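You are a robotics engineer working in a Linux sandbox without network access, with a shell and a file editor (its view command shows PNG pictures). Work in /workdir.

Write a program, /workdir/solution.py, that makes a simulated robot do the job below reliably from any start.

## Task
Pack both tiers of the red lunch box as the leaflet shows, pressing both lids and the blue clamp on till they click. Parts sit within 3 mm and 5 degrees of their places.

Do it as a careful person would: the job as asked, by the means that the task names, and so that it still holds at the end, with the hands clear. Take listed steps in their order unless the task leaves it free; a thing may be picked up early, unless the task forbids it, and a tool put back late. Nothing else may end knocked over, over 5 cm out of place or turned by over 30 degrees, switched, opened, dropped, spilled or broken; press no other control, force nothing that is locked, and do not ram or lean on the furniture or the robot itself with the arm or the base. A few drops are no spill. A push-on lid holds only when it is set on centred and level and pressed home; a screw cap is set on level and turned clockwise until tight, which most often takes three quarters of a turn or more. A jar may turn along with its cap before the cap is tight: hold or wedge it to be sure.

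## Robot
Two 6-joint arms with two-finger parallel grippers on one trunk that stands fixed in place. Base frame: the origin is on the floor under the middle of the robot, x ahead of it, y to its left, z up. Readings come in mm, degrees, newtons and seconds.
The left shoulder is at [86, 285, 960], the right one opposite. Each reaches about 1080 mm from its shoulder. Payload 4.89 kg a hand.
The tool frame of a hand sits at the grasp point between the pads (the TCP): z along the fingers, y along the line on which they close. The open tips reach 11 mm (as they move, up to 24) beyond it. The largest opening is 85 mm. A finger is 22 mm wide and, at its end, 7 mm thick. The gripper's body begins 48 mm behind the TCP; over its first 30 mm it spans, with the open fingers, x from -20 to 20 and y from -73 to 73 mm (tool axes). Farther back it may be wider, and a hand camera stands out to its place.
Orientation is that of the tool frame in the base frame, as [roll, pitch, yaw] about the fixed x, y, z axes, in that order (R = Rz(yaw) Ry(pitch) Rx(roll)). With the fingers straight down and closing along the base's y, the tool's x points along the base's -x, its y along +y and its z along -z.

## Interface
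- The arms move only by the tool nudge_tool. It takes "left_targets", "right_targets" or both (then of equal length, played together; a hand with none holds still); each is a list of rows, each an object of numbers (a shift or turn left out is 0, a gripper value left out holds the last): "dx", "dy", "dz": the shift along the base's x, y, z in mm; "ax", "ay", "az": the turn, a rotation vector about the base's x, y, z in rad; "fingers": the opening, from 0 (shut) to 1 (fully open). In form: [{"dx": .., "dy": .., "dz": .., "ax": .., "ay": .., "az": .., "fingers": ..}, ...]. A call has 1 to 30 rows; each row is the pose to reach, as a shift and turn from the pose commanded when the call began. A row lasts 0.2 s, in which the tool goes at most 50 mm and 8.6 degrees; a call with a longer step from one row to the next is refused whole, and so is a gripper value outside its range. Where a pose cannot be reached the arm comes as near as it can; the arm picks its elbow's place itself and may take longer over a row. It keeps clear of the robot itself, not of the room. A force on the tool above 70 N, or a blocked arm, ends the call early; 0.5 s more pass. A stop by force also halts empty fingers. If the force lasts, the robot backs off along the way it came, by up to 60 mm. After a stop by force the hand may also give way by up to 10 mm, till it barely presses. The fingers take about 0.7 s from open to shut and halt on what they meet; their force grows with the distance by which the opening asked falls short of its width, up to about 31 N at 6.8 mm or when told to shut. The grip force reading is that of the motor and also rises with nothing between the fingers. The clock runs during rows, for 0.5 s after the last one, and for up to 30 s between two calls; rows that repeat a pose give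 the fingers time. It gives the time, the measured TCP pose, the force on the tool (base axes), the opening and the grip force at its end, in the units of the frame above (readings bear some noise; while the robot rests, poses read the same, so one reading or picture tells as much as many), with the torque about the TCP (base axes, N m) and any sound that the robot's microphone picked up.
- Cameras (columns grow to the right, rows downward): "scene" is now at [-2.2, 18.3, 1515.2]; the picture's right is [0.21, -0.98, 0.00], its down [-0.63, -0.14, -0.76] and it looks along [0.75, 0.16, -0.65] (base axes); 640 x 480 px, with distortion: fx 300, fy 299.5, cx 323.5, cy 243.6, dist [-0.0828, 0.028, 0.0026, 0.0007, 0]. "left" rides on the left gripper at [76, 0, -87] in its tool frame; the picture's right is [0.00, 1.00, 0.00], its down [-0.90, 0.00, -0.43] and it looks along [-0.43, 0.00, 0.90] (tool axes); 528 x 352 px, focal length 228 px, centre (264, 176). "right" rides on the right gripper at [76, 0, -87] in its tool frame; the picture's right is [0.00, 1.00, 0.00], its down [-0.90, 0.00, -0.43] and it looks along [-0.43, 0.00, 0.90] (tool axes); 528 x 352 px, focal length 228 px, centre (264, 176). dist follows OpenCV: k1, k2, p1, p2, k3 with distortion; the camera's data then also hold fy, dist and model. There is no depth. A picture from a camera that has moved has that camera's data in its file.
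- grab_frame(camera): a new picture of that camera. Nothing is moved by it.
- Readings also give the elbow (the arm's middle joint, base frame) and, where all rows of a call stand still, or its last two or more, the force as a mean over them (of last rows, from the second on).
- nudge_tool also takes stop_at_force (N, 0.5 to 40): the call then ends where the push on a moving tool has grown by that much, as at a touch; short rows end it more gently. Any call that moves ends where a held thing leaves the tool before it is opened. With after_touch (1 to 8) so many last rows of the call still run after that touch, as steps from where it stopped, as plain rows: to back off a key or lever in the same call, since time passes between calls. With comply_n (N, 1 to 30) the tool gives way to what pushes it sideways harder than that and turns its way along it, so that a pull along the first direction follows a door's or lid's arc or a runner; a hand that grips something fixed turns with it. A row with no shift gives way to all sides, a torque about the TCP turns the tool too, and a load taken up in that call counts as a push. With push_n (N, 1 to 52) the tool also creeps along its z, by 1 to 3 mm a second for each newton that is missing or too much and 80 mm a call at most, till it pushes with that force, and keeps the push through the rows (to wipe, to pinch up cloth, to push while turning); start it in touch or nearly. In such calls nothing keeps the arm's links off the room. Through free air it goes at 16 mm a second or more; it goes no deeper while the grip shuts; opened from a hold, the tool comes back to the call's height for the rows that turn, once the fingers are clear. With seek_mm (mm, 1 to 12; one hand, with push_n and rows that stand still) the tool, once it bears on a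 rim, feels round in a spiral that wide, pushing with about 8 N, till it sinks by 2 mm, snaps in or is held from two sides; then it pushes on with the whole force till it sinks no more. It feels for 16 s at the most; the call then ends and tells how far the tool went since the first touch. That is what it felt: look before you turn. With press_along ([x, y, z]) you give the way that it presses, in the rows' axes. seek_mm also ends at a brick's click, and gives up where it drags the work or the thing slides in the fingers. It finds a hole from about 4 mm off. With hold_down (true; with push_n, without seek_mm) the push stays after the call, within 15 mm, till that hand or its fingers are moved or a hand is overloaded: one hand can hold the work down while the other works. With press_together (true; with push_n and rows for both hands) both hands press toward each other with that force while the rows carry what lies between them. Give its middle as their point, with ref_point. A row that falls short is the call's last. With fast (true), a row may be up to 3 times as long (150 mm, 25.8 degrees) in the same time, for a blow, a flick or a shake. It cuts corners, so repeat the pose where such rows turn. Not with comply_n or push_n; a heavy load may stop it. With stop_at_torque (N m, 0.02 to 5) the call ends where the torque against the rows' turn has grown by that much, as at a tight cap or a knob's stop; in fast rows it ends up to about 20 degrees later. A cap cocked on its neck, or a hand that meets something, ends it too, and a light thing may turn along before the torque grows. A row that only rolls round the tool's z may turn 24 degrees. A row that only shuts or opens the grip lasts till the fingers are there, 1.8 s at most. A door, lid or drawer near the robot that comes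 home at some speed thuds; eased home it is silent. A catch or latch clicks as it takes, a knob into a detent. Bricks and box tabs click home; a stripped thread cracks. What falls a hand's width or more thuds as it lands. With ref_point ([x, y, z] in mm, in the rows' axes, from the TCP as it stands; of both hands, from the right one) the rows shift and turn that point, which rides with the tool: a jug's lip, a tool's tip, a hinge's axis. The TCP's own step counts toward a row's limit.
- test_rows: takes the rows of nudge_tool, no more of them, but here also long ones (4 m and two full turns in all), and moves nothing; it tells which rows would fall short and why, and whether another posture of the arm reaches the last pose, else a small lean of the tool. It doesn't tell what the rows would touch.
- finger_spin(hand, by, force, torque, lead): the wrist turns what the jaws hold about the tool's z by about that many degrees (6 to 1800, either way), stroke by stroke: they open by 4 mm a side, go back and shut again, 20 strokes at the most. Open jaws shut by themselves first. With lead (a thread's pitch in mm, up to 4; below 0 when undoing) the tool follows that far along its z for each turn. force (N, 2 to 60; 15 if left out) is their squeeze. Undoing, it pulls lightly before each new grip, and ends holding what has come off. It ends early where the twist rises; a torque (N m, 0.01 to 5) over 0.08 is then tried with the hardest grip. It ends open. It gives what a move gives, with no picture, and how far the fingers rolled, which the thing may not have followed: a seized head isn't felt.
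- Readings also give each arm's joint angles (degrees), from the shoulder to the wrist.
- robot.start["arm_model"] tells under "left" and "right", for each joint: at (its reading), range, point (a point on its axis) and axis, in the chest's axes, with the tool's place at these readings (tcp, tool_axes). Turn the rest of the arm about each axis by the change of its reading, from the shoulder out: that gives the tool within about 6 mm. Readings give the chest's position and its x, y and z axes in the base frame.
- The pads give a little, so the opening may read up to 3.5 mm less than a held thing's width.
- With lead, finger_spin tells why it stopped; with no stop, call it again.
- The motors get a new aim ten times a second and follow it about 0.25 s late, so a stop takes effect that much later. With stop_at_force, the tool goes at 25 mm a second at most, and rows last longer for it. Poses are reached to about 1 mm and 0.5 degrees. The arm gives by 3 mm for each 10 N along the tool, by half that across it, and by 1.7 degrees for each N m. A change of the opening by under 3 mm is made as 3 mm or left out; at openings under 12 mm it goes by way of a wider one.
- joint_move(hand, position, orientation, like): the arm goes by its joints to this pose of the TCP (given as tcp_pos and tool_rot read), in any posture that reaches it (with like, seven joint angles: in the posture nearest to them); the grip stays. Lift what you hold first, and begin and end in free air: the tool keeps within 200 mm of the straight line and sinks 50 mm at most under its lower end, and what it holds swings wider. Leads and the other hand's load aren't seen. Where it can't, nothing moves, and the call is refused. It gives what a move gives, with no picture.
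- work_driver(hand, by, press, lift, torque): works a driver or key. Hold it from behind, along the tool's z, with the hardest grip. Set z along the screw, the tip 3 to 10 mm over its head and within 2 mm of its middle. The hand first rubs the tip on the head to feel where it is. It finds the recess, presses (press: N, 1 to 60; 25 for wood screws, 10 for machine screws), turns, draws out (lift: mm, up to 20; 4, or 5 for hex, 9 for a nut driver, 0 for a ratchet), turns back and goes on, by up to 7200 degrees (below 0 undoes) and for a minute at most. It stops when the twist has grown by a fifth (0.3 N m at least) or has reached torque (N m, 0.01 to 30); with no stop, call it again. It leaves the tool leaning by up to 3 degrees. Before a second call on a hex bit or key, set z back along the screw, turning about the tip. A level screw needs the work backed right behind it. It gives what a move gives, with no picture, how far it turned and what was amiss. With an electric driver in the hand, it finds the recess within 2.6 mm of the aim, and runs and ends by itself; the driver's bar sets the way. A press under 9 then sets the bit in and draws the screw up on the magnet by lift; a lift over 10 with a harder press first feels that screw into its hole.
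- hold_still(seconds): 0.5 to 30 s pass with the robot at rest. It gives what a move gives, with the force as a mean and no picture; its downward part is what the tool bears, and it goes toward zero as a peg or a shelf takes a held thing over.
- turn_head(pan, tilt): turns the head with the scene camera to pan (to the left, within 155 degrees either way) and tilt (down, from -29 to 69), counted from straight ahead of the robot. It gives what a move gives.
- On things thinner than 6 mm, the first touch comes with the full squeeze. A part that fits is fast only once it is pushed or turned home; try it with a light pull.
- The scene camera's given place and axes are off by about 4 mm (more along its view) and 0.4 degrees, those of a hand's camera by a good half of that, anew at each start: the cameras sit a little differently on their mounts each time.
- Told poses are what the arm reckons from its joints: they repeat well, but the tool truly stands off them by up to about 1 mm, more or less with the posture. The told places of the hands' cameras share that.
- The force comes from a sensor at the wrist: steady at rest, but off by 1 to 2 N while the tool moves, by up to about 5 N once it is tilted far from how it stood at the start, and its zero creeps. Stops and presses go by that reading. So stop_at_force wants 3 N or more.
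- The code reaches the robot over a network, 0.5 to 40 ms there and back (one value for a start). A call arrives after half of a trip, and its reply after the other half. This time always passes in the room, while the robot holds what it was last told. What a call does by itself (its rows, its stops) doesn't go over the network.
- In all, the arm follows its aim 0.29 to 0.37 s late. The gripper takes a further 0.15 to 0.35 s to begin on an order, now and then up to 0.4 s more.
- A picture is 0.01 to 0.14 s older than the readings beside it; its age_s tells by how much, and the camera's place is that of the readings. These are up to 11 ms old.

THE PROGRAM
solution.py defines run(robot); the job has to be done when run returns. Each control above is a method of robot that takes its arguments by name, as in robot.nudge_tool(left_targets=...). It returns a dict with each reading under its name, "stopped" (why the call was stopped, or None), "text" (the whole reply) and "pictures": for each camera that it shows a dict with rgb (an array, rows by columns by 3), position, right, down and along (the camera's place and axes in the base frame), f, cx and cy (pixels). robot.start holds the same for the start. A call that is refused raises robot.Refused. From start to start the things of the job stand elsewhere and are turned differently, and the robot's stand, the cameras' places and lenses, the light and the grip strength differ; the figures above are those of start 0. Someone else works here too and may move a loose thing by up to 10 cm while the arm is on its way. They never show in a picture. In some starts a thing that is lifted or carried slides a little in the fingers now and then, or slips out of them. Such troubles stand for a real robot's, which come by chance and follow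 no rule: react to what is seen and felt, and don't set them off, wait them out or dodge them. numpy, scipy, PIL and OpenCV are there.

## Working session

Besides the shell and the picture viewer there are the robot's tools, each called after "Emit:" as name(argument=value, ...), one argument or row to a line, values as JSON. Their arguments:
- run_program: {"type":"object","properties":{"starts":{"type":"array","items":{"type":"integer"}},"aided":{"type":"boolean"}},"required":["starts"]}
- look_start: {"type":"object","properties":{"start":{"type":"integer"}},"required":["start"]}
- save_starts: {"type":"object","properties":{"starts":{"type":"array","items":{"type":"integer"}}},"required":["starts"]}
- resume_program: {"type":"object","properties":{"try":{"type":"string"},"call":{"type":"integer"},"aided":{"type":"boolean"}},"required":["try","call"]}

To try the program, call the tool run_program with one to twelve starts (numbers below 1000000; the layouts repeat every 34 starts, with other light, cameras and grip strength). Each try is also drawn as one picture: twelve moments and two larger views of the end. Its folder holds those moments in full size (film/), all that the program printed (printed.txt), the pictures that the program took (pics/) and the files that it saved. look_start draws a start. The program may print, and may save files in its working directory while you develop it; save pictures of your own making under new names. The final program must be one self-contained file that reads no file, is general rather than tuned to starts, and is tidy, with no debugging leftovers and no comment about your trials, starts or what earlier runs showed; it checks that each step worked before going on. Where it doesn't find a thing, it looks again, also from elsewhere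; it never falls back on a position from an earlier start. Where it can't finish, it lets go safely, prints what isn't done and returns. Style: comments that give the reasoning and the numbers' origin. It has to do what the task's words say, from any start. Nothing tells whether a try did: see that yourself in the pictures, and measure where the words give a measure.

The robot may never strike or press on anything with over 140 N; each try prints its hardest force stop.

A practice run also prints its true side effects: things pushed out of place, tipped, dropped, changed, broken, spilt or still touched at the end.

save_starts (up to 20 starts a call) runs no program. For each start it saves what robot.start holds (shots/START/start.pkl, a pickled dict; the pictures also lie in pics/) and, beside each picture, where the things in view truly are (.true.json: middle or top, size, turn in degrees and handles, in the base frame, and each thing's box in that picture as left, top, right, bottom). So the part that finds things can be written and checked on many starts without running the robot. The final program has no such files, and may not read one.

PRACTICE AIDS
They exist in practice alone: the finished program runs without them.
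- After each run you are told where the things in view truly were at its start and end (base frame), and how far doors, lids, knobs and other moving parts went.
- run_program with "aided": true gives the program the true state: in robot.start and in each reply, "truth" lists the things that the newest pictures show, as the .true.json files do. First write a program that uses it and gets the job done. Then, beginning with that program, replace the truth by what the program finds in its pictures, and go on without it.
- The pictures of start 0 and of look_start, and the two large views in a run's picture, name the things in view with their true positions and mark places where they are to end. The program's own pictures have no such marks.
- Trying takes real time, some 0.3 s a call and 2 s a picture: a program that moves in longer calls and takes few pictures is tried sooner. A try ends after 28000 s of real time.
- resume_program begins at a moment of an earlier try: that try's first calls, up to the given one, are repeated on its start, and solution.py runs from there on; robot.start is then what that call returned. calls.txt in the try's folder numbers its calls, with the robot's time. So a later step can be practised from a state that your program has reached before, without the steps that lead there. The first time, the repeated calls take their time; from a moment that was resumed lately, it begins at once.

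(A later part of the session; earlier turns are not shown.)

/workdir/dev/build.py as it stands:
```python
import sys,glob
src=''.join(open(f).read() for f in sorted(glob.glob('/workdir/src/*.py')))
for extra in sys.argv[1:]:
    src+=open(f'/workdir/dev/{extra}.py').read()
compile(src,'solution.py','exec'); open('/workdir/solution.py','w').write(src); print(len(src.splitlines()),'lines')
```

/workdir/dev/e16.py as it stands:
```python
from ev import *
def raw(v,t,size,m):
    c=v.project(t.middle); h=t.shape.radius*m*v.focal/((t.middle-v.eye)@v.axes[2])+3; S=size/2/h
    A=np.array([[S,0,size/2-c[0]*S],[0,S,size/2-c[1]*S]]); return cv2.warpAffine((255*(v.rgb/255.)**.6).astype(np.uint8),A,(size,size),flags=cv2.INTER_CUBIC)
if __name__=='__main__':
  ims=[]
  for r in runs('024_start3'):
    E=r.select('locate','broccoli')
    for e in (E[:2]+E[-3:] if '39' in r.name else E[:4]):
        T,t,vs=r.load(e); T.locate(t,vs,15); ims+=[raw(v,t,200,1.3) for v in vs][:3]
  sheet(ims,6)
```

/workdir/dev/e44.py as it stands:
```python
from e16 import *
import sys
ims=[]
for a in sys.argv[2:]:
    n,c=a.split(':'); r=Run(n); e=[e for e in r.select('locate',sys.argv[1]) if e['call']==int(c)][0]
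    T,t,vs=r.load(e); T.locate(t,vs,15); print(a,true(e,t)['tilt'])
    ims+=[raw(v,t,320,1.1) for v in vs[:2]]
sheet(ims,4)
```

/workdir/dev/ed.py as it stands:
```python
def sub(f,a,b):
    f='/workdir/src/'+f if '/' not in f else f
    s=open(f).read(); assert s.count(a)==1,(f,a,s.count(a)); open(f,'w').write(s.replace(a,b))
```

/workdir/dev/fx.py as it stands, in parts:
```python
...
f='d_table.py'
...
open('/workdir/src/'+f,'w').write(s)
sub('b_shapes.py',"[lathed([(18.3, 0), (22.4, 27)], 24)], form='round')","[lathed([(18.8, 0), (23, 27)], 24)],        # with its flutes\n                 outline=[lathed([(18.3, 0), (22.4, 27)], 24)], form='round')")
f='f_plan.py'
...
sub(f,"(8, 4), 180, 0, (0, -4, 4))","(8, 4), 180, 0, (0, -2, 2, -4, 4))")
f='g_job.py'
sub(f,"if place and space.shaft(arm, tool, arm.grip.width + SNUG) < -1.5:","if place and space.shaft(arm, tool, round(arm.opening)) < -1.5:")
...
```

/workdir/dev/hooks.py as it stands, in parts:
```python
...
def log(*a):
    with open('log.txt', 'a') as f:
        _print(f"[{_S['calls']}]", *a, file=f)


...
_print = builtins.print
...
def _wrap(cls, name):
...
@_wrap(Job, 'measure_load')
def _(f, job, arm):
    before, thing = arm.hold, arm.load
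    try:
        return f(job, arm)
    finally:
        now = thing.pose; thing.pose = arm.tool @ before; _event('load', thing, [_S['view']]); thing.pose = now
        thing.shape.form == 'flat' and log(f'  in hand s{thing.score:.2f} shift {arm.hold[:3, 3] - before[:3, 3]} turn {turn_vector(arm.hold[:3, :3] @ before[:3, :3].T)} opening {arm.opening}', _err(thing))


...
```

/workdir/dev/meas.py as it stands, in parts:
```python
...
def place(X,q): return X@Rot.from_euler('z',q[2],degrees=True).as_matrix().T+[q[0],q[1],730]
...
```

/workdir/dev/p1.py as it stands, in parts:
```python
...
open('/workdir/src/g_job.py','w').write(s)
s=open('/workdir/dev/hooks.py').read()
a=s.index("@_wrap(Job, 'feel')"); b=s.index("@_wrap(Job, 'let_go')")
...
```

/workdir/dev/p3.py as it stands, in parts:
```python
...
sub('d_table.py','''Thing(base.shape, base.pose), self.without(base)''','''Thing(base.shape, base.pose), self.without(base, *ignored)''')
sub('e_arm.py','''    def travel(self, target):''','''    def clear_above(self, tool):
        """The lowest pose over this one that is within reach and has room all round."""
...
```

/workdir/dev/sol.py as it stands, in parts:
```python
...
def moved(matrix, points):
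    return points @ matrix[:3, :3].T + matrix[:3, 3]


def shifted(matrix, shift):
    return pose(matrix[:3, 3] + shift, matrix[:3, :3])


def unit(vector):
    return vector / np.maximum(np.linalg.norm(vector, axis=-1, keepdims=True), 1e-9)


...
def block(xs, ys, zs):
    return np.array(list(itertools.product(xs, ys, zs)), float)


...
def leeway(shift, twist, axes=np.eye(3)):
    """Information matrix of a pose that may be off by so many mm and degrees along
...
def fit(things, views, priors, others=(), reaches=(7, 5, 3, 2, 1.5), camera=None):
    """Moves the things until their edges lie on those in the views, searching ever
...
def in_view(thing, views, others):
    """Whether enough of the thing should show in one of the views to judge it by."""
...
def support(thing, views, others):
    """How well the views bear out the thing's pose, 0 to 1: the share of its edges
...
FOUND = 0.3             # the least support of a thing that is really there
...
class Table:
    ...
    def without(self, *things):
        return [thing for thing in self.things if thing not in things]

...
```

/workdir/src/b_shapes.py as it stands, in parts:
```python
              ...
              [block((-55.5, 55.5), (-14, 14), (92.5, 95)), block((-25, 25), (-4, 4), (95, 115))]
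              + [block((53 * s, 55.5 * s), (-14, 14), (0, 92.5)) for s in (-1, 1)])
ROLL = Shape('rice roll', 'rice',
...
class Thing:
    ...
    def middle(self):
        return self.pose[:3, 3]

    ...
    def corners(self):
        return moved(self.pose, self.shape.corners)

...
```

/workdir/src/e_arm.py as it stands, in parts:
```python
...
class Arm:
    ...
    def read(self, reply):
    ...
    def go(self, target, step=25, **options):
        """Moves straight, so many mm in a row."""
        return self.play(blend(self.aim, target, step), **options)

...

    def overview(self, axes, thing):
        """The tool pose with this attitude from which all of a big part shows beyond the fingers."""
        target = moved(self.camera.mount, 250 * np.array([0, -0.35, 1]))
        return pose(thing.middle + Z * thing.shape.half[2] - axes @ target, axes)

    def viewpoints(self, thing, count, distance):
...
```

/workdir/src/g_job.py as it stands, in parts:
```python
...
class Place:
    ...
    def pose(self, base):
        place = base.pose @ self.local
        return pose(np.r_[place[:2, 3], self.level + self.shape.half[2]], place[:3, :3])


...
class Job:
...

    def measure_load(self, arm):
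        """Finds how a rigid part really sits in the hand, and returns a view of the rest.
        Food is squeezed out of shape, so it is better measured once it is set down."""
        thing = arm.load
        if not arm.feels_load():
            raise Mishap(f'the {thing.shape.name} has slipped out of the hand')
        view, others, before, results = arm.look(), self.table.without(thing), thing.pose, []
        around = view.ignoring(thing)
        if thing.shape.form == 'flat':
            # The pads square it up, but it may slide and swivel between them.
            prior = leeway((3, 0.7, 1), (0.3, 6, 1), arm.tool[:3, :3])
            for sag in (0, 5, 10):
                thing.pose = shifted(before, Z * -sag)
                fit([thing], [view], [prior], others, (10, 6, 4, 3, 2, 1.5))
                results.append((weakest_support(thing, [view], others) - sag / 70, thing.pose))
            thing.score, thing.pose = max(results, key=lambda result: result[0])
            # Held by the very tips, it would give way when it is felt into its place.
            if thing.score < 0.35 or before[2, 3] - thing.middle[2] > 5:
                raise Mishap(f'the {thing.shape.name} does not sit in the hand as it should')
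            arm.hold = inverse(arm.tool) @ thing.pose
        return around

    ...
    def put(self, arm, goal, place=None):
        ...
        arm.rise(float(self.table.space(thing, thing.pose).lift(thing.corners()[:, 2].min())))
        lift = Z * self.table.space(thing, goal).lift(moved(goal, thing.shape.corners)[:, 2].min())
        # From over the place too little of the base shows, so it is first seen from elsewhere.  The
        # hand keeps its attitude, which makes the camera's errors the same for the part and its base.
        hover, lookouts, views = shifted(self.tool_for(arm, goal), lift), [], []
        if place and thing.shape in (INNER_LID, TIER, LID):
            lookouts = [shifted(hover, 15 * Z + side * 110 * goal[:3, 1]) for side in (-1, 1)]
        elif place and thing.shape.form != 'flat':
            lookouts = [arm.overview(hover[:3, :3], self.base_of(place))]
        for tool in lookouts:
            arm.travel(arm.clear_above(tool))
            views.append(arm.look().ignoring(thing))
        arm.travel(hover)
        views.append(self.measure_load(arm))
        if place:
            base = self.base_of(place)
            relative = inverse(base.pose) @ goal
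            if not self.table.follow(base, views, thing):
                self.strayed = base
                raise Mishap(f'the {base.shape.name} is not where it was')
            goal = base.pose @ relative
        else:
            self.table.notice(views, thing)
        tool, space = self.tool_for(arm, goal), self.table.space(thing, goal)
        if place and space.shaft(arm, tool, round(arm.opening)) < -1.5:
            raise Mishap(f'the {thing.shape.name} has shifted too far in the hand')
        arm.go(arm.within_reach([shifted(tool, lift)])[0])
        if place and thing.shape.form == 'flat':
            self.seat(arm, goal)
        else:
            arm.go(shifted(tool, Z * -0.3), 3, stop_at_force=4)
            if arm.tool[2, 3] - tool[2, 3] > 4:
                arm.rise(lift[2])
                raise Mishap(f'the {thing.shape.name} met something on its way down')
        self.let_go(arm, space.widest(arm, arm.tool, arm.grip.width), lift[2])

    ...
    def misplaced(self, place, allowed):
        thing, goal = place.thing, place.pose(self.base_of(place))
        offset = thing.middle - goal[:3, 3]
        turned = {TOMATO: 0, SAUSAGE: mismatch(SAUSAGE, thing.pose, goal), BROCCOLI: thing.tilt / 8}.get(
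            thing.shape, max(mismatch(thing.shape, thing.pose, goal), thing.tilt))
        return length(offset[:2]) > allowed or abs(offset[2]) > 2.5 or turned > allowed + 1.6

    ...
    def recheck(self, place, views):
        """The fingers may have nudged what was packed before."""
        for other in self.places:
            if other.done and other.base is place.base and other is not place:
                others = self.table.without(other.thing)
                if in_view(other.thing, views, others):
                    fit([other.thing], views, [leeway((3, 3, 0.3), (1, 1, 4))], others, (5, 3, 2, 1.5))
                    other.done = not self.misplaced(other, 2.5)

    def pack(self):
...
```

View /workdir/tmp/a.png

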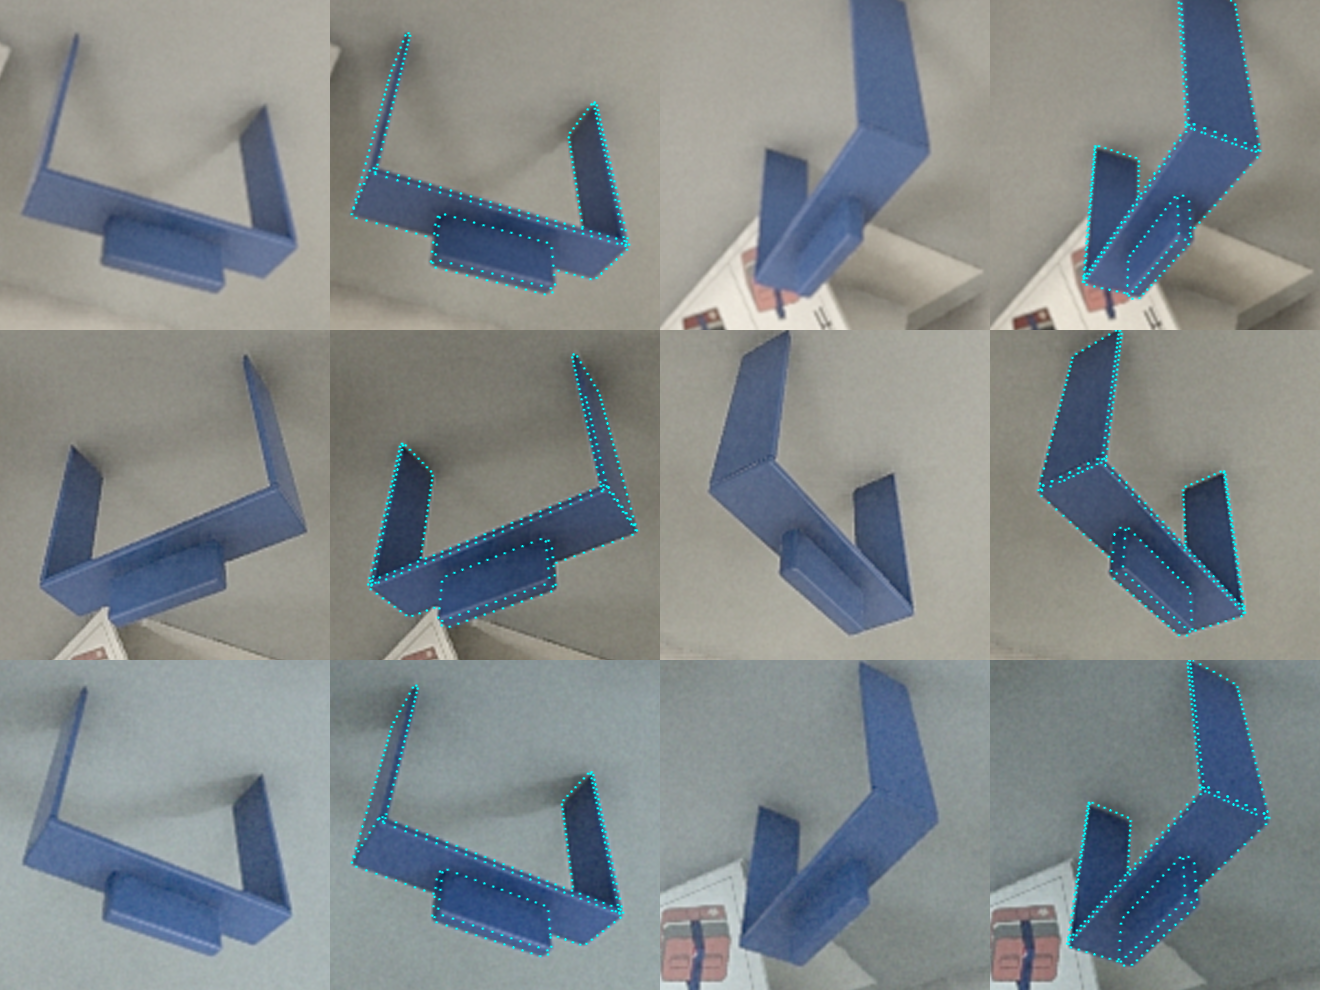

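```bash
cd /workdir/dev; cat > /tmp/p.py <<'E'
from ed import sub
sub('b_shapes.py', "block((53 * s, 55.5 * s), (-14, 14), (0, 92.5))", "block((53.5 * s, 55.5 * s), (-14, 14), (0, 92.5))")
sub('e_arm.py', '''    def overview(self, axes, thing):
        """The tool pose with this attitude from which all of a big part shows beyond the fingers."""
        target = moved(self.camera.mount, 250 * np.array([0, -0.35, 1]))
        return pose(thing.middle + Z * thing.shape.half[2] - axes @ target, axes)
''','''    def lookout(self, axes, thing):
        """A low tool pose with this attitude, from which one end of a big part shows beyond the fingers."""
        camera, way = axes @ self.camera.mount[:3], unit(axes[:, 0] * (1, 1, 0))
        end = thing.middle + Z * thing.shape.half[2] + way * ((thing.corners() - thing.middle) @ way).max()
        ray = camera[:, :3] @ (0, -0.45, 1)
        return pose(end + 125 * ray / ray[2] - camera[:, 3], axes)
''')
sub('g_job.py', "arm.overview(hover", "arm.lookout(hover")
sub('g_job.py', "    def measure_load(self, arm):", "    def measure_load(self, arm, seating):")
sub('g_job.py', "if thing.score < 0.35 or before[2, 3] - thing.middle[2] > 5:", "if thing.score < 0.35 or (seating and before[2, 3] - thing.middle[2] > 5):")
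sub('g_job.py', "views.append(self.measure_load(arm))", "views.append(self.measure_load(arm, bool(place)))")
sub('g_job.py', """            arm.go(shifted(tool, Z * -0.3), 3, stop_at_force=4)
            if arm.tool[2, 3] - tool[2, 3] > 4:
""","""            # A rigid part goes down till it touches; food would be dented by that.
            beyond = 8 if thing.shape.form == 'flat' else 0.3
            arm.go(shifted(tool, Z * -beyond), 3, stop_at_force=4)
            if arm.tool[2, 3] - tool[2, 3] > 4 + beyond:
""")
sub('g_job.py', """            if other.done and other.base is place.base and other is not place:
                others = self.table.without(other.thing)
                if in_view(other.thing, views, others):
                    fit([other.thing], views, [leeway((3, 3, 0.3), (1, 1, 4))], others, (5, 3, 2, 1.5))
                    other.done = not self.misplaced(other, 2.5)
""","""            if other.done and other.base is place.base and other is not place and other.tries < 10:
                others = self.table.without(other.thing)
                if in_view(other.thing, views, others):
                    fit([other.thing], views, [leeway((3, 3, 0.3), (1, 1, 4))], others, (5, 3, 2, 1.5))
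                    other.done = not self.misplaced(other, 2.3) and support(other.thing, views, others) > FOUND
""")
E
PYTHONPATH=. python /tmp/p.py; python - <<'E'
s=open('hooks.py').read()
s=s.replace("""def _(f, job, arm):
    before, thing = arm.hold, arm.load
    try:
        return f(job, arm)""","""def _(f, job, arm, *more):
    before, thing = arm.hold, arm.load
    try:
        return f(job, arm, *more)""")
s+='''

@_wrap(Job, 'recheck')
def _(f, job, place, views):
    was = [p for p in job.places if p.done]; f(job, place, views)
    for p in was:
        p.done or log(f'  REOPEN {p.shape.name} s{support(p.thing, views, job.table.without(p.thing)):.2f}')
'''
open('hooks.py','w').write(s)
E
python build.py hooks; cat odd.sh
```

```text
2438 lines
# only the unusual lines of the runs' logs
for d in ../runs/$1*; do python lg.py $(basename $d) | sed 's/ !left//g; s/ >>The lunch box is packed and closed./ DONE/' | grep -vE '^[0-9]+ \S+ +\S* ?[lr][>~] c[0-9]+ w[0-9]+( L[0-9>]+)?( T[0-9]+>[0-9]+)?\.{0,3}( P\+)?( C)?( ok)?( \(-?[01]\.[0-9]?,-?[01]\.[0-9]?,t[0-3]\))?$' | grep -v '^ stop' | sed -E 's/ c[0-9]+ w[0-9]+//; s/pics .*//' | cut -c1-${2:-170}; done
```

Emit:
run_program(
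  starts=[105,108,121,122,123,124,125,126,127],
  aided=true,
)

```text
start 105: the program ran to its end; ended at 1151 s after 633 calls; force stops 0; side effects: none; picture: runs/034_start105/film.png
truly, at the start (base frame, mm): lunch box middle [815.0, -17.0, 753.0], turned -90.0 degrees; box divider middle [705.0, 67.0, 747.0], turned 172.0 degrees; side dish tier middle [690.0, 208.0, 753.0], turned 3.0 degrees; rice roll middle [965.0, -326.0, 745.0], turned -10.0 degrees; rice roll middle [650.0, -510.0, 745.0], turned 69.0 degrees; rice roll middle [865.0, -178.0, 757.0], turned 164.0 degrees; sesame toast finger middle [622.0, -398.0, 752.0], turned -177.0 degrees; sesame toast finger middle [587.0, -130.0, 740.0], turned -20.0 degrees; salad cup middle [596.0, -28.0, 743.0], turned -144.0 degrees; stew cup middle [846.0, -297.0, 755.0], turned 38.0 degrees; omelette slice middle [657.0, -68.0, 742.0], turned 83.0 degrees; omelette slice middle [960.0, -208.0, 742.0], turned -18.0 degrees; small sausage middle [890.0, -407.0, 751.0], turned -1.0 degrees; small sausage middle [756.0, -299.0, 751.0], turned -29.0 degrees; cherry tomato middle [730.0, -489.0, 741.0], turned -133.0 degrees; cherry tomato middle [810.0, -184.0, 753.0], turned 150.0 degrees
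truly, at the end (base frame, mm): lunch box middle [794.0, -18.0, 753.0], turned -90.0 degrees; side dish tier middle [794.0, -17.0, 808.0], turned -90.0 degrees; salad cup middle [794.0, 42.0, 807.0], turned 121.0 degrees; stew cup middle [793.0, -75.0, 807.0], turned -48.0 degrees; omelette slice middle [657.0, -68.0, 742.0], turned 83.0 degrees; omelette slice middle [960.0, -208.0, 742.0], turned -18.0 degrees; small sausage middle [890.0, -407.0, 751.0], turned -1.0 degrees; small sausage middle [756.0, -299.0, 751.0], turned -29.0 degrees; cherry tomato middle [730.0, -489.0, 741.0], turned -133.0 degrees; cherry tomato middle [810.0, -184.0, 753.0], turned 150.0 degrees; broccoli floret middle [917.0, -27.0, 742.0], turned -111.0 degrees; broccoli floret middle [756.0, -169.0, 754.0], turned 10.0 degrees; sealing lid middle [794.0, -18.0, 781.0], turned 90.0 degrees; lunch box lid middle [894.0, 402.0, 741.0], turned -133.0 degrees; lid clamp middle [925.0, 178.0, 787.0], turned -6.0 degrees
[631] >> Stopping: the stew cup is not to be found. Not done: stew cup, omelette slice, omelette slice, sausage, sausage, broccoli, broccoli, tomato, tomato, red lid, clamp

start 108: the program ran to its end; ended at 2145 s after 1106 calls; force stops 0; side effects: none; picture: runs/034_start108/film.png
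truly, at the start (base frame, mm): lunch box middle [758.0, 34.0, 753.0], turned -96.0 degrees; box divider middle [759.0, 321.0, 747.0], turned 43.0 degrees; side dish tier middle [771.0, 197.0, 753.0], turned 1.0 degrees; rice roll middle [886.0, 16.0, 745.0], turned -40.0 degrees; rice roll middle [699.0, -316.0, 757.0], turned 107.0 degrees; rice roll middle [868.0, -66.0, 752.0], turned 159.0 degrees; sesame toast finger middle [633.0, -41.0, 740.0], turned -62.0 degrees; sesame toast finger middle [601.0, -408.0, 741.0], turned -149.0 degrees; salad cup middle [646.0, -123.0, 755.0], turned 15.0 degrees; stew cup middle [784.0, -386.0, 755.0], turned -36.0 degrees; omelette slice middle [596.0, -216.0, 742.0], turned 64.0 degrees; omelette slice middle [627.0, 155.0, 742.0], turned 105.0 degrees; small sausage middle [857.0, -442.0, 739.0], turned -29.0 degrees; small sausage middle [970.0, -275.0, 739.0], turned -92.0 degrees; cherry tomato middle [973.0, -123.0, 741.0], turned -72.0 degrees; cherry tomato middle [900.0, -383.0, 753.0], turned -93.0 degrees
truly, at the end (base frame, mm): lunch box middle [758.0, 37.0, 753.0], turned -95.0 degrees; side dish tier middle [759.0, 37.0, 808.0], turned 85.0 degrees; sealing lid middle [758.0, 37.0, 781.0], turned -95.0 degrees; lunch box lid middle [759.0, 37.0, 836.0], turned -95.0 degrees; lid clamp middle [758.0, 37.0, 803.0], turned 85.0 degrees
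[1105] >> The lunch box is packed and closed.

start 121: the program ran to its end; ended at 1455 s after 712 calls; force stops 0; side effects: none; picture: runs/034_start121/film.png
truly, at the start (base frame, mm): lunch box middle [779.0, -7.0, 753.0], turned -93.0 degrees; box divider middle [610.0, 55.0, 747.0], turned 161.0 degrees; side dish tier middle [798.0, 195.0, 753.0], turned 10.0 degrees; rice roll middle [749.0, -252.0, 757.0], turned -159.0 degrees; rice roll middle [624.0, -328.0, 757.0], turned 21.0 degrees; rice roll middle [889.0, -369.0, 757.0], turned -78.0 degrees; sesame toast finger middle [643.0, -492.0, 740.0], turned 179.0 degrees; sesame toast finger middle [779.0, -488.0, 740.0], turned -52.0 degrees; salad cup middle [970.0, -297.0, 743.0], turned 83.0 degrees; stew cup middle [671.0, -423.0, 755.0], turned -23.0 degrees; omelette slice middle [757.0, -313.0, 754.0], turned 175.0 degrees; omelette slice middle [921.0, -28.0, 742.0], turned -54.0 degrees; small sausage middle [967.0, -123.0, 739.0], turned -70.0 degrees; small sausage middle [912.0, 45.0, 739.0], turned 160.0 degrees; cherry tomato middle [886.0, -425.0, 753.0], turned 14.0 degrees; cherry tomato middle [589.0, -223.0, 741.0], turned 104.0 degrees
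truly, at the end (base frame, mm): lunch box middle [780.0, -7.0, 753.0], turned -93.0 degrees; side dish tier middle [780.0, -8.0, 808.0], turned -94.0 degrees; salad cup middle [784.0, 49.0, 807.0], turned -156.0 degrees; stew cup middle [776.0, -64.0, 807.0], turned -124.0 degrees; omelette slice middle [792.0, -8.0, 805.0], turned -94.0 degrees; omelette slice middle [815.0, -10.0, 805.0], turned -94.0 degrees; small sausage middle [967.0, -123.0, 739.0], turned -70.0 degrees; small sausage middle [912.0, 45.0, 739.0], turned 160.0 degrees; cherry tomato middle [886.0, -425.0, 753.0], turned 13.0 degrees; cherry tomato middle [589.0, -223.0, 741.0], turned 104.0 degrees; broccoli floret middle [643.0, -163.0, 754.0], turned 74.0 degrees; broccoli floret middle [874.0, -482.0, 742.0], turned 69.0 degrees; sealing lid middle [780.0, -7.0, 781.0], turned -93.0 degrees; lunch box lid middle [907.0, 408.0, 741.0], turned 153.0 degrees; lid clamp middle [956.0, 244.0, 787.0], turned 5.0 degrees
[710] >> Stopping: the sausage does not get into its place. Not done: sausage, sausage, broccoli, broccoli, tomato, tomato, red lid, clamp

start 122: the program ran to its end; ended at 2034 s after 1090 calls; force stops 0; side effects: bx egg broken; picture: runs/034_start122/film.png
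truly, at the start (base frame, mm): lunch box middle [770.0, 140.0, 753.0], turned -95.0 degrees; box divider middle [667.0, 197.0, 747.0], turned -2.0 degrees; side dish tier middle [795.0, 345.0, 753.0], turned 2.0 degrees; rice roll middle [958.0, -130.0, 745.0], turned -178.0 degrees; rice roll middle [645.0, -278.0, 757.0], turned -30.0 degrees; rice roll middle [748.0, -315.0, 752.0], turned -178.0 degrees; sesame toast finger middle [946.0, -200.0, 747.0], turned -123.0 degrees; sesame toast finger middle [887.0, -261.0, 752.0], turned -77.0 degrees; salad cup middle [960.0, -18.0, 743.0], turned -139.0 degrees; stew cup middle [891.0, -131.0, 755.0], turned -138.0 degrees; omelette slice middle [941.0, 139.0, 742.0], turned 53.0 degrees; omelette slice middle [865.0, 128.0, 742.0], turned 87.0 degrees; small sausage middle [601.0, 120.0, 739.0], turned 175.0 degrees; small sausage middle [716.0, -153.0, 751.0], turned 112.0 degrees; cherry tomato middle [749.0, -236.0, 753.0], turned -168.0 degrees; cherry tomato middle [765.0, 16.0, 753.0], turned -66.0 degrees
truly, at the end (base frame, mm): lunch box middle [770.0, 141.0, 753.0], turned -94.0 degrees; side dish tier middle [770.0, 141.0, 808.0], turned -94.0 degrees; sealing lid middle [770.0, 141.0, 781.0], turned 86.0 degrees; lunch box lid middle [770.0, 141.0, 836.0], turned 86.0 degrees; lid clamp middle [770.0, 141.0, 803.0], turned -94.0 degrees
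[1089] >> The lunch box is packed and closed.

start 123: the program ran to its end; ended at 2180 s after 1127 calls; force stops 0; side effects: none; picture: runs/034_start123/film.png
truly, at the start (base frame, mm): lunch box middle [769.0, 190.0, 753.0], turned 3.0 degrees; box divider middle [617.0, 217.0, 747.0], turned -47.0 degrees; side dish tier middle [809.0, 341.0, 753.0], turned -12.0 degrees; rice roll middle [787.0, 51.0, 745.0], turned 63.0 degrees; rice roll middle [636.0, 65.0, 745.0], turned -164.0 degrees; rice roll middle [816.0, -20.0, 757.0], turned -75.0 degrees; sesame toast finger middle [719.0, -201.0, 752.0], turned 48.0 degrees; sesame toast finger middle [602.0, -319.0, 740.0], turned -19.0 degrees; salad cup middle [950.0, -44.0, 743.0], turned -45.0 degrees; stew cup middle [775.0, -322.0, 743.0], turned 163.0 degrees; omelette slice middle [936.0, -126.0, 750.0], turned -153.0 degrees; omelette slice middle [593.0, 118.0, 742.0], turned -176.0 degrees; small sausage middle [963.0, 29.0, 739.0], turned -139.0 degrees; small sausage middle [703.0, 58.0, 739.0], turned 177.0 degrees; cherry tomato middle [586.0, -213.0, 741.0], turned -78.0 degrees; cherry tomato middle [583.0, -84.0, 741.0], turned -31.0 degrees
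truly, at the end (base frame, mm): lunch box middle [772.0, 188.0, 753.0], turned 4.0 degrees; side dish tier middle [773.0, 188.0, 808.0], turned 4.0 degrees; sealing lid middle [772.0, 188.0, 781.0], turned -176.0 degrees; lunch box lid middle [773.0, 188.0, 836.0], turned 4.0 degrees; lid clamp middle [772.0, 188.0, 803.0], turned 4.0 degrees
[1126] >> The lunch box is packed and closed.

start 124: the program ran to its end; ended at 2285 s after 1215 calls; force stops 0; side effects: none; picture: runs/034_start124/film.png
truly, at the start (base frame, mm): lunch box middle [787.0, 93.0, 753.0], turned -81.0 degrees; box divider middle [673.0, 133.0, 747.0], turned -15.0 degrees; side dish tier middle [849.0, 302.0, 753.0], turned -104.0 degrees; rice roll middle [665.0, -12.0, 751.0], turned 8.0 degrees; rice roll middle [726.0, -225.0, 757.0], turned 143.0 degrees; rice roll middle [612.0, -274.0, 745.0], turned 141.0 degrees; sesame toast finger middle [798.0, -71.0, 752.0], turned 20.0 degrees; sesame toast finger middle [781.0, -403.0, 740.0], turned 141.0 degrees; salad cup middle [603.0, 76.0, 743.0], turned 89.0 degrees; stew cup middle [915.0, 69.0, 743.0], turned -145.0 degrees; omelette slice middle [879.0, -371.0, 748.0], turned 75.0 degrees; omelette slice middle [822.0, -346.0, 754.0], turned -13.0 degrees; small sausage middle [856.0, -68.0, 751.0], turned -123.0 degrees; small sausage middle [839.0, -254.0, 751.0], turned -19.0 degrees; cherry tomato middle [740.0, -92.0, 753.0], turned -177.0 degrees; cherry tomato middle [951.0, -295.0, 753.0], turned -141.0 degrees
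truly, at the end (base frame, mm): lunch box middle [789.0, 90.0, 753.0], turned -81.0 degrees; side dish tier middle [789.0, 90.0, 808.0], turned 99.0 degrees; sealing lid middle [789.0, 90.0, 781.0], turned 99.0 degrees; lunch box lid middle [789.0, 90.0, 836.0], turned 99.0 degrees; lid clamp middle [789.0, 90.0, 803.0], turned -81.0 degrees
[1214] >> The lunch box is packed and closed.

start 125: the program ran to its end; ended at 2425 s after 1307 calls; force stops 0; side effects: none; picture: runs/034_start125/film.png
truly, at the start (base frame, mm): lunch box middle [817.0, 135.0, 753.0], turned -88.0 degrees; box divider middle [700.0, 91.0, 747.0], turned -21.0 degrees; side dish tier middle [759.0, 357.0, 753.0], turned -174.0 degrees; rice roll middle [938.0, 64.0, 745.0], turned 50.0 degrees; rice roll middle [715.0, -326.0, 745.0], turned 67.0 degrees; rice roll middle [724.0, -115.0, 757.0], turned 159.0 degrees; sesame toast finger middle [918.0, -166.0, 752.0], turned 95.0 degrees; sesame toast finger middle [641.0, -126.0, 745.0], turned 148.0 degrees; salad cup middle [772.0, -15.0, 755.0], turned 29.0 degrees; stew cup middle [885.0, -333.0, 743.0], turned 167.0 degrees; omelette slice middle [929.0, 236.0, 742.0], turned 162.0 degrees; omelette slice middle [723.0, 190.0, 742.0], turned 99.0 degrees; small sausage middle [992.0, -90.0, 739.0], turned -88.0 degrees; small sausage middle [803.0, -241.0, 751.0], turned -162.0 degrees; cherry tomato middle [871.0, -83.0, 753.0], turned -177.0 degrees; cherry tomato middle [815.0, -290.0, 753.0], turned -44.0 degrees
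truly, at the end (base frame, mm): lunch box middle [820.0, 204.0, 753.0], turned -88.0 degrees; side dish tier middle [821.0, 204.0, 808.0], turned 92.0 degrees; sealing lid middle [820.0, 204.0, 781.0], turned -88.0 degrees; lunch box lid middle [821.0, 204.0, 836.0], turned 93.0 degrees; lid clamp middle [820.0, 204.0, 803.0], turned -88.0 degrees
[1306] >> The lunch box is packed and closed.

start 126: the program ran to its end; ended at 2156 s after 1098 calls; force stops 0; side effects: none; picture: runs/034_start126/film.png
truly, at the start (base frame, mm): lunch box middle [848.0, 72.0, 753.0], turned -166.0 degrees; box divider middle [608.0, 12.0, 747.0], turned 6.0 degrees; side dish tier middle [723.0, 233.0, 753.0], turned -1.0 degrees; rice roll middle [641.0, -287.0, 757.0], turned 99.0 degrees; rice roll middle [703.0, -184.0, 757.0], turned -107.0 degrees; rice roll middle [761.0, -282.0, 757.0], turned -90.0 degrees; sesame toast finger middle [845.0, -409.0, 749.0], turned 172.0 degrees; sesame toast finger middle [639.0, -433.0, 740.0], turned 130.0 degrees; salad cup middle [953.0, -163.0, 743.0], turned -4.0 degrees; stew cup middle [692.0, 1.0, 743.0], turned -44.0 degrees; omelette slice middle [877.0, -341.0, 754.0], turned -103.0 degrees; omelette slice middle [793.0, -193.0, 754.0], turned 60.0 degrees; small sausage middle [598.0, -75.0, 739.0], turned 126.0 degrees; small sausage middle [963.0, -377.0, 739.0], turned -89.0 degrees; cherry tomato middle [587.0, -163.0, 741.0], turned -62.0 degrees; cherry tomato middle [785.0, -443.0, 741.0], turned 73.0 degrees
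truly, at the end (base frame, mm): lunch box middle [812.0, 90.0, 753.0], turned -166.0 degrees; side dish tier middle [813.0, 90.0, 808.0], turned 15.0 degrees; sealing lid middle [812.0, 90.0, 781.0], turned 14.0 degrees; lunch box lid middle [813.0, 90.0, 836.0], turned 14.0 degrees; lid clamp middle [812.0, 90.0, 803.0], turned 15.0 degrees
[1097] >> The lunch box is packed and closed.

start 127: the program ran to its end; ended at 2156 s after 1100 calls; force stops 0; side effects: none; picture: runs/034_start127/film.png
truly, at the start (base frame, mm): lunch box middle [802.0, 64.0, 753.0], turned -92.0 degrees; box divider middle [981.0, 58.0, 747.0], turned -2.0 degrees; side dish tier middle [775.0, 226.0, 753.0], turned -5.0 degrees; rice roll middle [624.0, -175.0, 757.0], turned -142.0 degrees; rice roll middle [597.0, -57.0, 745.0], turned -161.0 degrees; rice roll middle [844.0, -142.0, 757.0], turned -116.0 degrees; sesame toast finger middle [897.0, -420.0, 741.0], turned 80.0 degrees; sesame toast finger middle [828.0, -266.0, 752.0], turned 94.0 degrees; salad cup middle [915.0, -58.0, 743.0], turned 48.0 degrees; stew cup middle [898.0, -272.0, 755.0], turned 64.0 degrees; omelette slice middle [766.0, -273.0, 754.0], turned 70.0 degrees; omelette slice middle [739.0, -432.0, 742.0], turned 123.0 degrees; small sausage middle [666.0, 0.0, 739.0], turned -108.0 degrees; small sausage middle [714.0, -319.0, 751.0], turned 41.0 degrees; cherry tomato middle [595.0, -389.0, 741.0], turned -37.0 degrees; cherry tomato middle [715.0, -24.0, 742.0], turned -98.0 degrees
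truly, at the end (base frame, mm): lunch box middle [802.0, 62.0, 753.0], turned -92.0 degrees; side dish tier middle [802.0, 61.0, 808.0], turned 88.0 degrees; sealing lid middle [802.0, 62.0, 781.0], turned 88.0 degrees; lunch box lid middle [802.0, 61.0, 836.0], turned -92.0 degrees; lid clamp middle [802.0, 62.0, 803.0], turned 88.0 degrees
[1099] >> The lunch box is packed and closed.
```

```bash
cd /workdir/dev; python lg.py 034_start105 440 640 | cut -c1-180 | grep -v "let go" | head -24; python lg.py 034_start121 615 715 | cut -c1-180 | head -30;  grep -E "omelette|close w(20|39|40|24)" ../runs/034_start122/log.txt | cut -c1-170
```

```text
== 034_start105
[442] follow white lid s0.55 moved [ 0.3 0.4 -0. ] -0.15 (no truth)
[442] locate upper tier r15 True at [794.3 -17.3 808. ] s0.77 moved 1.0 err [ 0.3 -0.3 0. ] yaw -0.4 tilt 0/0 
[442] check upper tier ok [-0.8 0.2 0. ] turn 0.1 
[447] locate salad cup r15 True at [596.5 -28.3 743.5] s0.69 moved 0.3 err [ 0.5 -0.3 0.5] yaw 0.0 tilt 0/0 
[447] MOVE salad cup left -> place c0.0 g0.0 w45 lean 0>0 tilt 0>0
[458] close w45.0 True 44.5/17.0 44.5/17.1
[468] follow upper tier s0.68 moved [-0.2 0. 0. ] -0.01 err [ 0.1 -0.3 0. ] yaw -0.4 tilt 0/0
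[478] follow upper tier s0.59 moved [ 0. -0.1 0. ] 0.06 err [ 0.1 -0.3 0.1] yaw -0.3 tilt 0/0
[478] locate salad cup r15 True at [794.2 42. 807.2] s0.73 moved 1.2 err [ 0.2 -0. 0.2] yaw 0.0 tilt 0/0 
[478] check salad cup ok [-1.1 -0.2 0. ] turn 0.0 TRUE [-0.8 0. -0. ] tilt 0
[484] locate stew cup r15 True at [ 847.2 -297.9 755.5] s0.63 moved 0.9 err [ 1.2 -0.9 0.5] yaw 0.0 tilt 0/0 
[484] MOVE stew cup right -> place c0.0 g0.0 w45 lean 0>0 tilt 0>0
[494] close w45.0 True 45.2/17.7 45.2/18.3
[503] follow upper tier s0.59 moved [ 0.1 -0.7 -0. ] -0.08 err [ 0.2 -1. 0. ] yaw -0.4 tilt 0/0
[514] follow upper tier s0.49 moved [-0.2 0.6 0. ] -0.25 err [ 0. -0.4 0.1] yaw -0.7 tilt 0/0
[514] locate stew cup r15 True at [795.1 -76. 807.2] s0.52 moved 2.0 err [ 2.1 -1. 0.2] yaw 0.0 tilt 0/0 
[514] >> The stew cup is not where it was; looking for it.
[520] locate stew cup r160 True at [792.2 -73.9 807.3] s0.58 moved 3.6 err [-0.8 1.1 0.3] yaw 0.0 tilt 0/0 
[526] locate stew cup r15 True at [794.4 -74.5 807.3] s0.44 moved 2.3 err [1.4 0.5 0.3] yaw 0.0 tilt 0/0 
[526] >> The stew cup is not where it was; looking for it.
[532] locate stew cup r160 True at [791.9 -73.3 807.3] s0.59 moved 2.7 err [-1.1 1.7 0.3] yaw 0.0 tilt 0/0 
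[538] locate stew cup r15 True at [793.8 -74.6 807.3] s0.43 moved 2.3 err [0.8 0.4 0.3] yaw 0.0 tilt 0/0 
[538] >> The stew cup is not where it was; looking for it.
== 034_start121
[620] locate sausage r15 True at [911.4 45. 738.8] s0.71 moved 0.2 err [-0.6 0. -0.2] yaw -0.5 tilt 0/0 
[620] >> Trying again: the sausage cannot be gripped.
[626] locate sausage r15 True at [911.6 44.9 738.8] s0.72 moved 0.2 err [-0.4 -0.1 -0.2] yaw -1.0 tilt 0/0 
[626] >> Trying again: the sausage cannot be gripped.
[632] locate sausage r15 True at [911.7 44.9 738.8] s0.71 moved 0.1 err [-0.3 -0.1 -0.2] yaw -0.6 tilt 0/0 
[632] >> Trying again: the sausage cannot be gripped.
[638] locate sausage r15 True at [911.5 44.8 738.8] s0.71 moved 0.3 err [-0.5 -0.2 -0.2] yaw -0.8 tilt 0/0 
[638] >> Trying again: the sausage cannot be gripped.
[644] locate sausage r15 True at [911.5 44.7 738.8] s0.76 moved 0.1 err [-0.5 -0.3 -0.2] yaw -0.8 tilt 0/0 
[644] >> Trying again: the sausage cannot be gripped.
[650] locate sausage r15 True at [911.7 44.9 738.8] s0.70 moved 0.3 err [-0.3 -0.1 -0.2] yaw -0.7 tilt 0/0 
[650] >> Trying again: the sausage cannot be gripped.
[656] locate sausage r15 True at [911.7 44.9 738.8] s0.73 moved 0.0 err [-0.3 -0.1 -0.2] yaw -0.8 tilt 0/0 
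[656] >> Trying again: the sausage cannot be gripped.
[662] locate sausage r15 True at [911.7 44.8 738.8] s0.77 moved 0.1 err [-0.3 -0.2 -0.2] yaw -0.7 tilt 0/0 
[662] >> Trying again: the sausage cannot be gripped.
[668] locate sausage r15 True at [911.6 44.8 738.8] s0.77 moved 0.1 err [-0.4 -0.2 -0.2] yaw -0.7 tilt 0/0 
[668] >> Trying again: the sausage cannot be gripped.
[674] locate sausage r15 True at [911.6 44.8 738.8] s0.73 moved 0.1 err [-0.4 -0.2 -0.2] yaw -0.9 tilt 0/0 
[674] >> Trying again: the sausage cannot be gripped.
[680] locate sausage r15 True at [911.4 44.8 738.8] s0.72 moved 0.3 err [-0.6 -0.2 -0.2] yaw -0.9 tilt 0/0 
[680] >> Trying again: the sausage cannot be gripped.
[686] locate sausage r15 True at [911.4 44.8 738.8] s0.74 moved 0.1 err [-0.6 -0.2 -0.2] yaw -0.9 tilt 0/0 
[686] >> Trying again: the sausage cannot be gripped.
[692] locate sausage r15 True at [911.6 44.9 738.8] s0.75 moved 0.2 err [-0.4 -0.1 -0.2] yaw -0.8 tilt 0/0 
[692] >> Trying again: the sausage cannot be gripped.
[698] locate sausage r15 True at [911.6 44.8 738.8] s0.74 moved 0.1 err [-0.4 -0.2 -0.2] yaw -0.7 tilt 0/0 
[698] >> Trying again: the sausage cannot be gripped.
[704] locate sausage r15 True at [911.7 44.9 738.8] s0.76 moved 0.1 err [-0.3 -0.1 -0.2] yaw -1.1 tilt 0/0 
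[578]   locate omelette slice r15 True at [865.3 128.8 742.1] s0.71 moved 0.5 err [0.3 0.8 0.1] yaw -0.1 tilt 0/0 
[578] MOVE omelette slice left -> place c2.3 g1.4 w40 lean 0>0 tilt 0>0
[589]   close w40.3 True 37.5/0.7 37.5/0.8
[609]   locate omelette slice r15 True at [805.  138.3 805.8] s0.87 moved 0.9 err [0.  1.3 0.8] yaw -0.4 tilt 0/0 
[609]   check omelette slice ok [-0.4  0.3  0. ] turn 0.6 TRUE [-0.1  0.7 -0. ] tilt 0
[616]   locate omelette slice r15 True at [941.1 139.7 742.1] s0.84 moved 0.5 err [0.1 0.7 0.1] yaw 0.2 tilt 0/0 
[616] MOVE omelette slice left -> [788.  -64.  754.1] c5.7 g4.0 w20 lean 10>10 tilt 0>0
[659]   close w20.3 True 16.8/1.1 18.4/0.2 18.4/0.1 17.2/0.1 17.2/0.1 17.2/0.1 16.8/1.2
[677]   locate omelette slice r15 True at [786.4 -64.1 754.1] s0.60 moved 1.8 err [-1.6  1.9  0.1] yaw -2.3 tilt 0/0 
[677] MOVE omelette slice left -> place c3.6 g0.0 w40 lean 0>0 tilt 0>0
[689]   close w40.3 True 38.0/0.7 38.0/1.1
[709]   locate omelette slice r15 True at [784.3 139.7 805.8] s0.80 moved 2.4 err [1.3 0.7 0.8] yaw 0.4 tilt 0/0 
[709]   check omelette slice OFF [-0.4  2.6 -0. ] turn 0.2 TRUE [-0.2  1.6 -0. ] tilt 0
[709] MOVE omelette slice left -> place c9.8 g0.0 w40 lean 0>0 tilt 0>0
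[721]   close w40.3 True 38.0/1.3 38.0/1.2
[733]   locate omelette slice r15 True at [781.8 139.5 805.8] s0.73 moved 0.6 err [1.8 0.5 0.8] yaw 0.7 tilt 0/0 
[733]   check omelette slice ok [ 0.2  0.2 -0. ] turn 0.5 TRUE [ 0.  -1.4 -0. ] tilt 0
[947]   close w24.6 True 22.8/1.0 23.2/0.3 23.2/0.0 22.8/0.8
[997]   close w24.6 True 23.2/0.6 23.7/0.1 23.2/0.8
```

```bash
cd /workdir/dev; python lg.py 034_start122 610 735 | cut -c1-150 | grep -v follow; grep -h "close w20.3" ../runs/03*/log.txt | cut -c1-100;  python e44.py "omelette slice" 034_start122:616 034_start122:677 034_start122:709 034_start122:733
```

```text
== 034_start122
[616] locate omelette slice r15 True at [941.1 139.7 742.1] s0.84 moved 0.5 err [0.1 0.7 0.1] yaw 0.2 tilt 0/0 
[616] MOVE omelette slice left -> [788. -64. 754.1] c5.7 g4.0 w20 lean 10>10 tilt 0>0
[624] ! None stopped in row 6 (left hand): the held thing left the tool; the commanded pose is now the measured one
[659] close w20.3 True 16.8/1.1 18.4/0.2 18.4/0.1 17.2/0.1 17.2/0.1 17.2/0.1 16.8/1.2
[669] let go at bottom 11.2 F [-1.5 -0.2 -0.2] opening 16.3>36.3
[677] locate omelette slice r15 True at [786.4 -64.1 754.1] s0.60 moved 1.8 err [-1.6 1.9 0.1] yaw -2.3 tilt 0/0 
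[677] MOVE omelette slice left -> place c3.6 g0.0 w40 lean 0>0 tilt 0>0
[684] ! None stopped in row 5 (left hand): the held thing left the tool; the commanded pose is now the measured one
[689] close w40.3 True 38.0/0.7 38.0/1.1
[700] let go at bottom 63.3 F [-1.5 0.5 -0.3] opening 38.0>43.3
[709] locate omelette slice r15 True at [784.3 139.7 805.8] s0.80 moved 2.4 err [1.3 0.7 0.8] yaw 0.4 tilt 0/0 
[709] check omelette slice OFF [-0.4 2.6 -0. ] turn 0.2 TRUE [-0.2 1.6 -0. ] tilt 0
[709] MOVE omelette slice left -> place c9.8 g0.0 w40 lean 0>0 tilt 0>0
[721] close w40.3 True 38.0/1.3 38.0/1.2
[721] correct by [-0.4 2.6 0. ] -0.2
[724] let go at bottom 64.2 F [-0.9 0.7 -0.5] opening 38.0>43.3
[733] locate omelette slice r15 True at [781.8 139.5 805.8] s0.73 moved 0.6 err [1.8 0.5 0.8] yaw 0.7 tilt 0/0 
[733] check omelette slice ok [ 0.2 0.2 -0. ] turn 0.5 TRUE [ 0. -1.4 -0. ] tilt 0
[691]   close w20.3 True 18.4/0.9 18.4/1.3
[582]   close w20.3 True 18.4/1.4 18.4/1.5
[658]   close w20.3 True 17.6/3.0 17.6/2.9
[659]   close w20.3 True 16.8/1.1 18.4/0.2 18.4/0.1 17.2/0.1 17.2/0.1 17.2/0.1 16.8/1.2
[655]   close w20.3 True 18.5/1.5 18.5/1.6
[677]   close w20.3 True 18.4/1.1 18.4/1.3
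034_start122:616 0
034_start122:677 0
034_start122:709 0
034_start122:733 0
```

View /workdir/tmp/a.png

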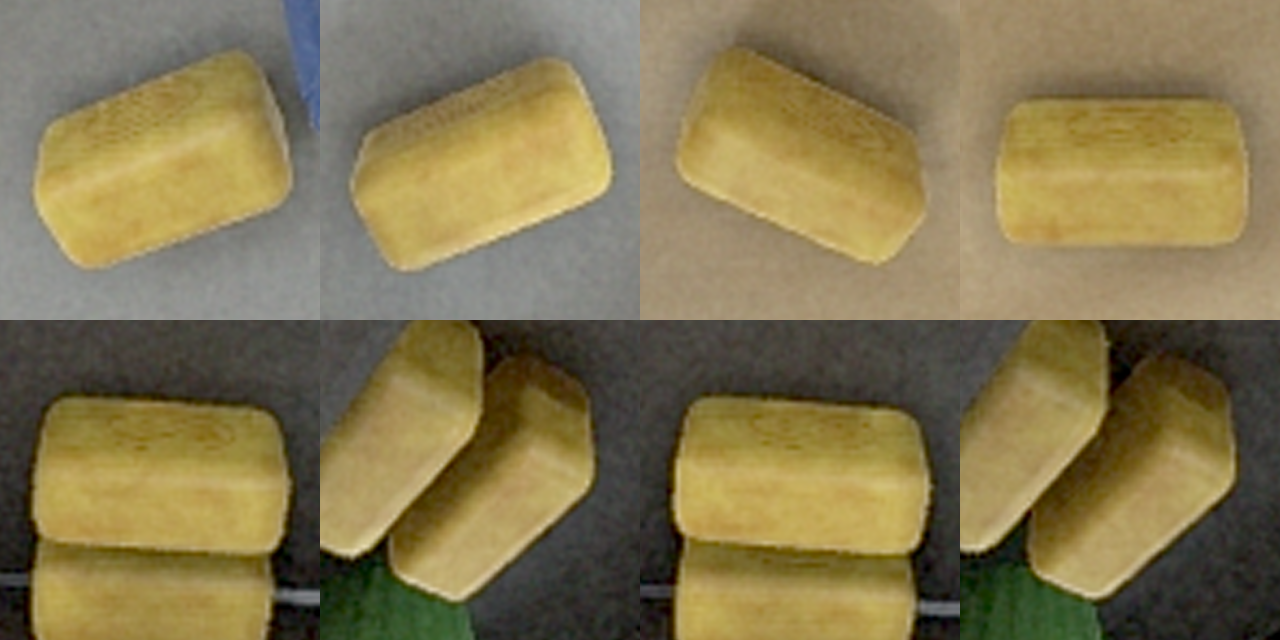

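```bash
cd /workdir/dev; cat exp12.py; sed -n '617,630p' ../runs/034_start122/calls.txt | tr '\n' ';'; cat > exp13.py <<'E'


def run(robot):
    def show(tag, r):
        _print(tag, r['time_s'], r['left_tcp_pos'], r['left_tool_rot'], r['left_contact_force'], r['left_width'], r['left_grasp_force'], r.get('stopped'))
    show('start', robot.start)
    show('still', robot.hold_still(seconds=0.5))
    for k in range(3):
        show('close', robot.nudge_tool(left_targets=[dict(fingers=18.2 / 85)]))
    show('still', robot.hold_still(seconds=0.5))
E
python build.py hooks exp13
```

```text
def run(robot):
    def order(w, n=1):
        return robot.nudge_tool(left_targets=[dict(fingers=(w - 0.4) / 85)] * n)
    out = [f"start {robot.start['left_width']}"]
    for n in (11, 1, 2):
        for pre in (56, 58, 62, 68):
            s = []
            for k in range(9):
                a = order(pre + 4, 4); a = order(pre, 4); t0 = a['time_s']; b = order(49.2, n)
                c = robot.hold_still(seconds=2)
                s.append(f"{b['left_width']}>{c['left_width']}({b['time_s'] - t0:.1f}){'!' if b['stopped'] else ''}")
            out.append(f'n{n} {pre}: ' + ' '.join(s))
    open('out.txt', 'w').write('\n'.join(out))
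617 1158.8 s nudge_tool;618 1163.7 s nudge_tool;619 1167.9 s nudge_tool;620 1171.1 s nudge_tool;621 1171.1 s grab_frame;622 1172.1 s nudge_tool;623 1174.3 s nudge_tool;624 1176.5 s nudge_tool;625 1178.5 s nudge_tool;626 1179.5 s hold_still;627 1180.5 s hold_still;628 1181.5 s hold_still;629 1182.6 s hold_still;630 1184.2 s nudge_tool;2448 lines
```

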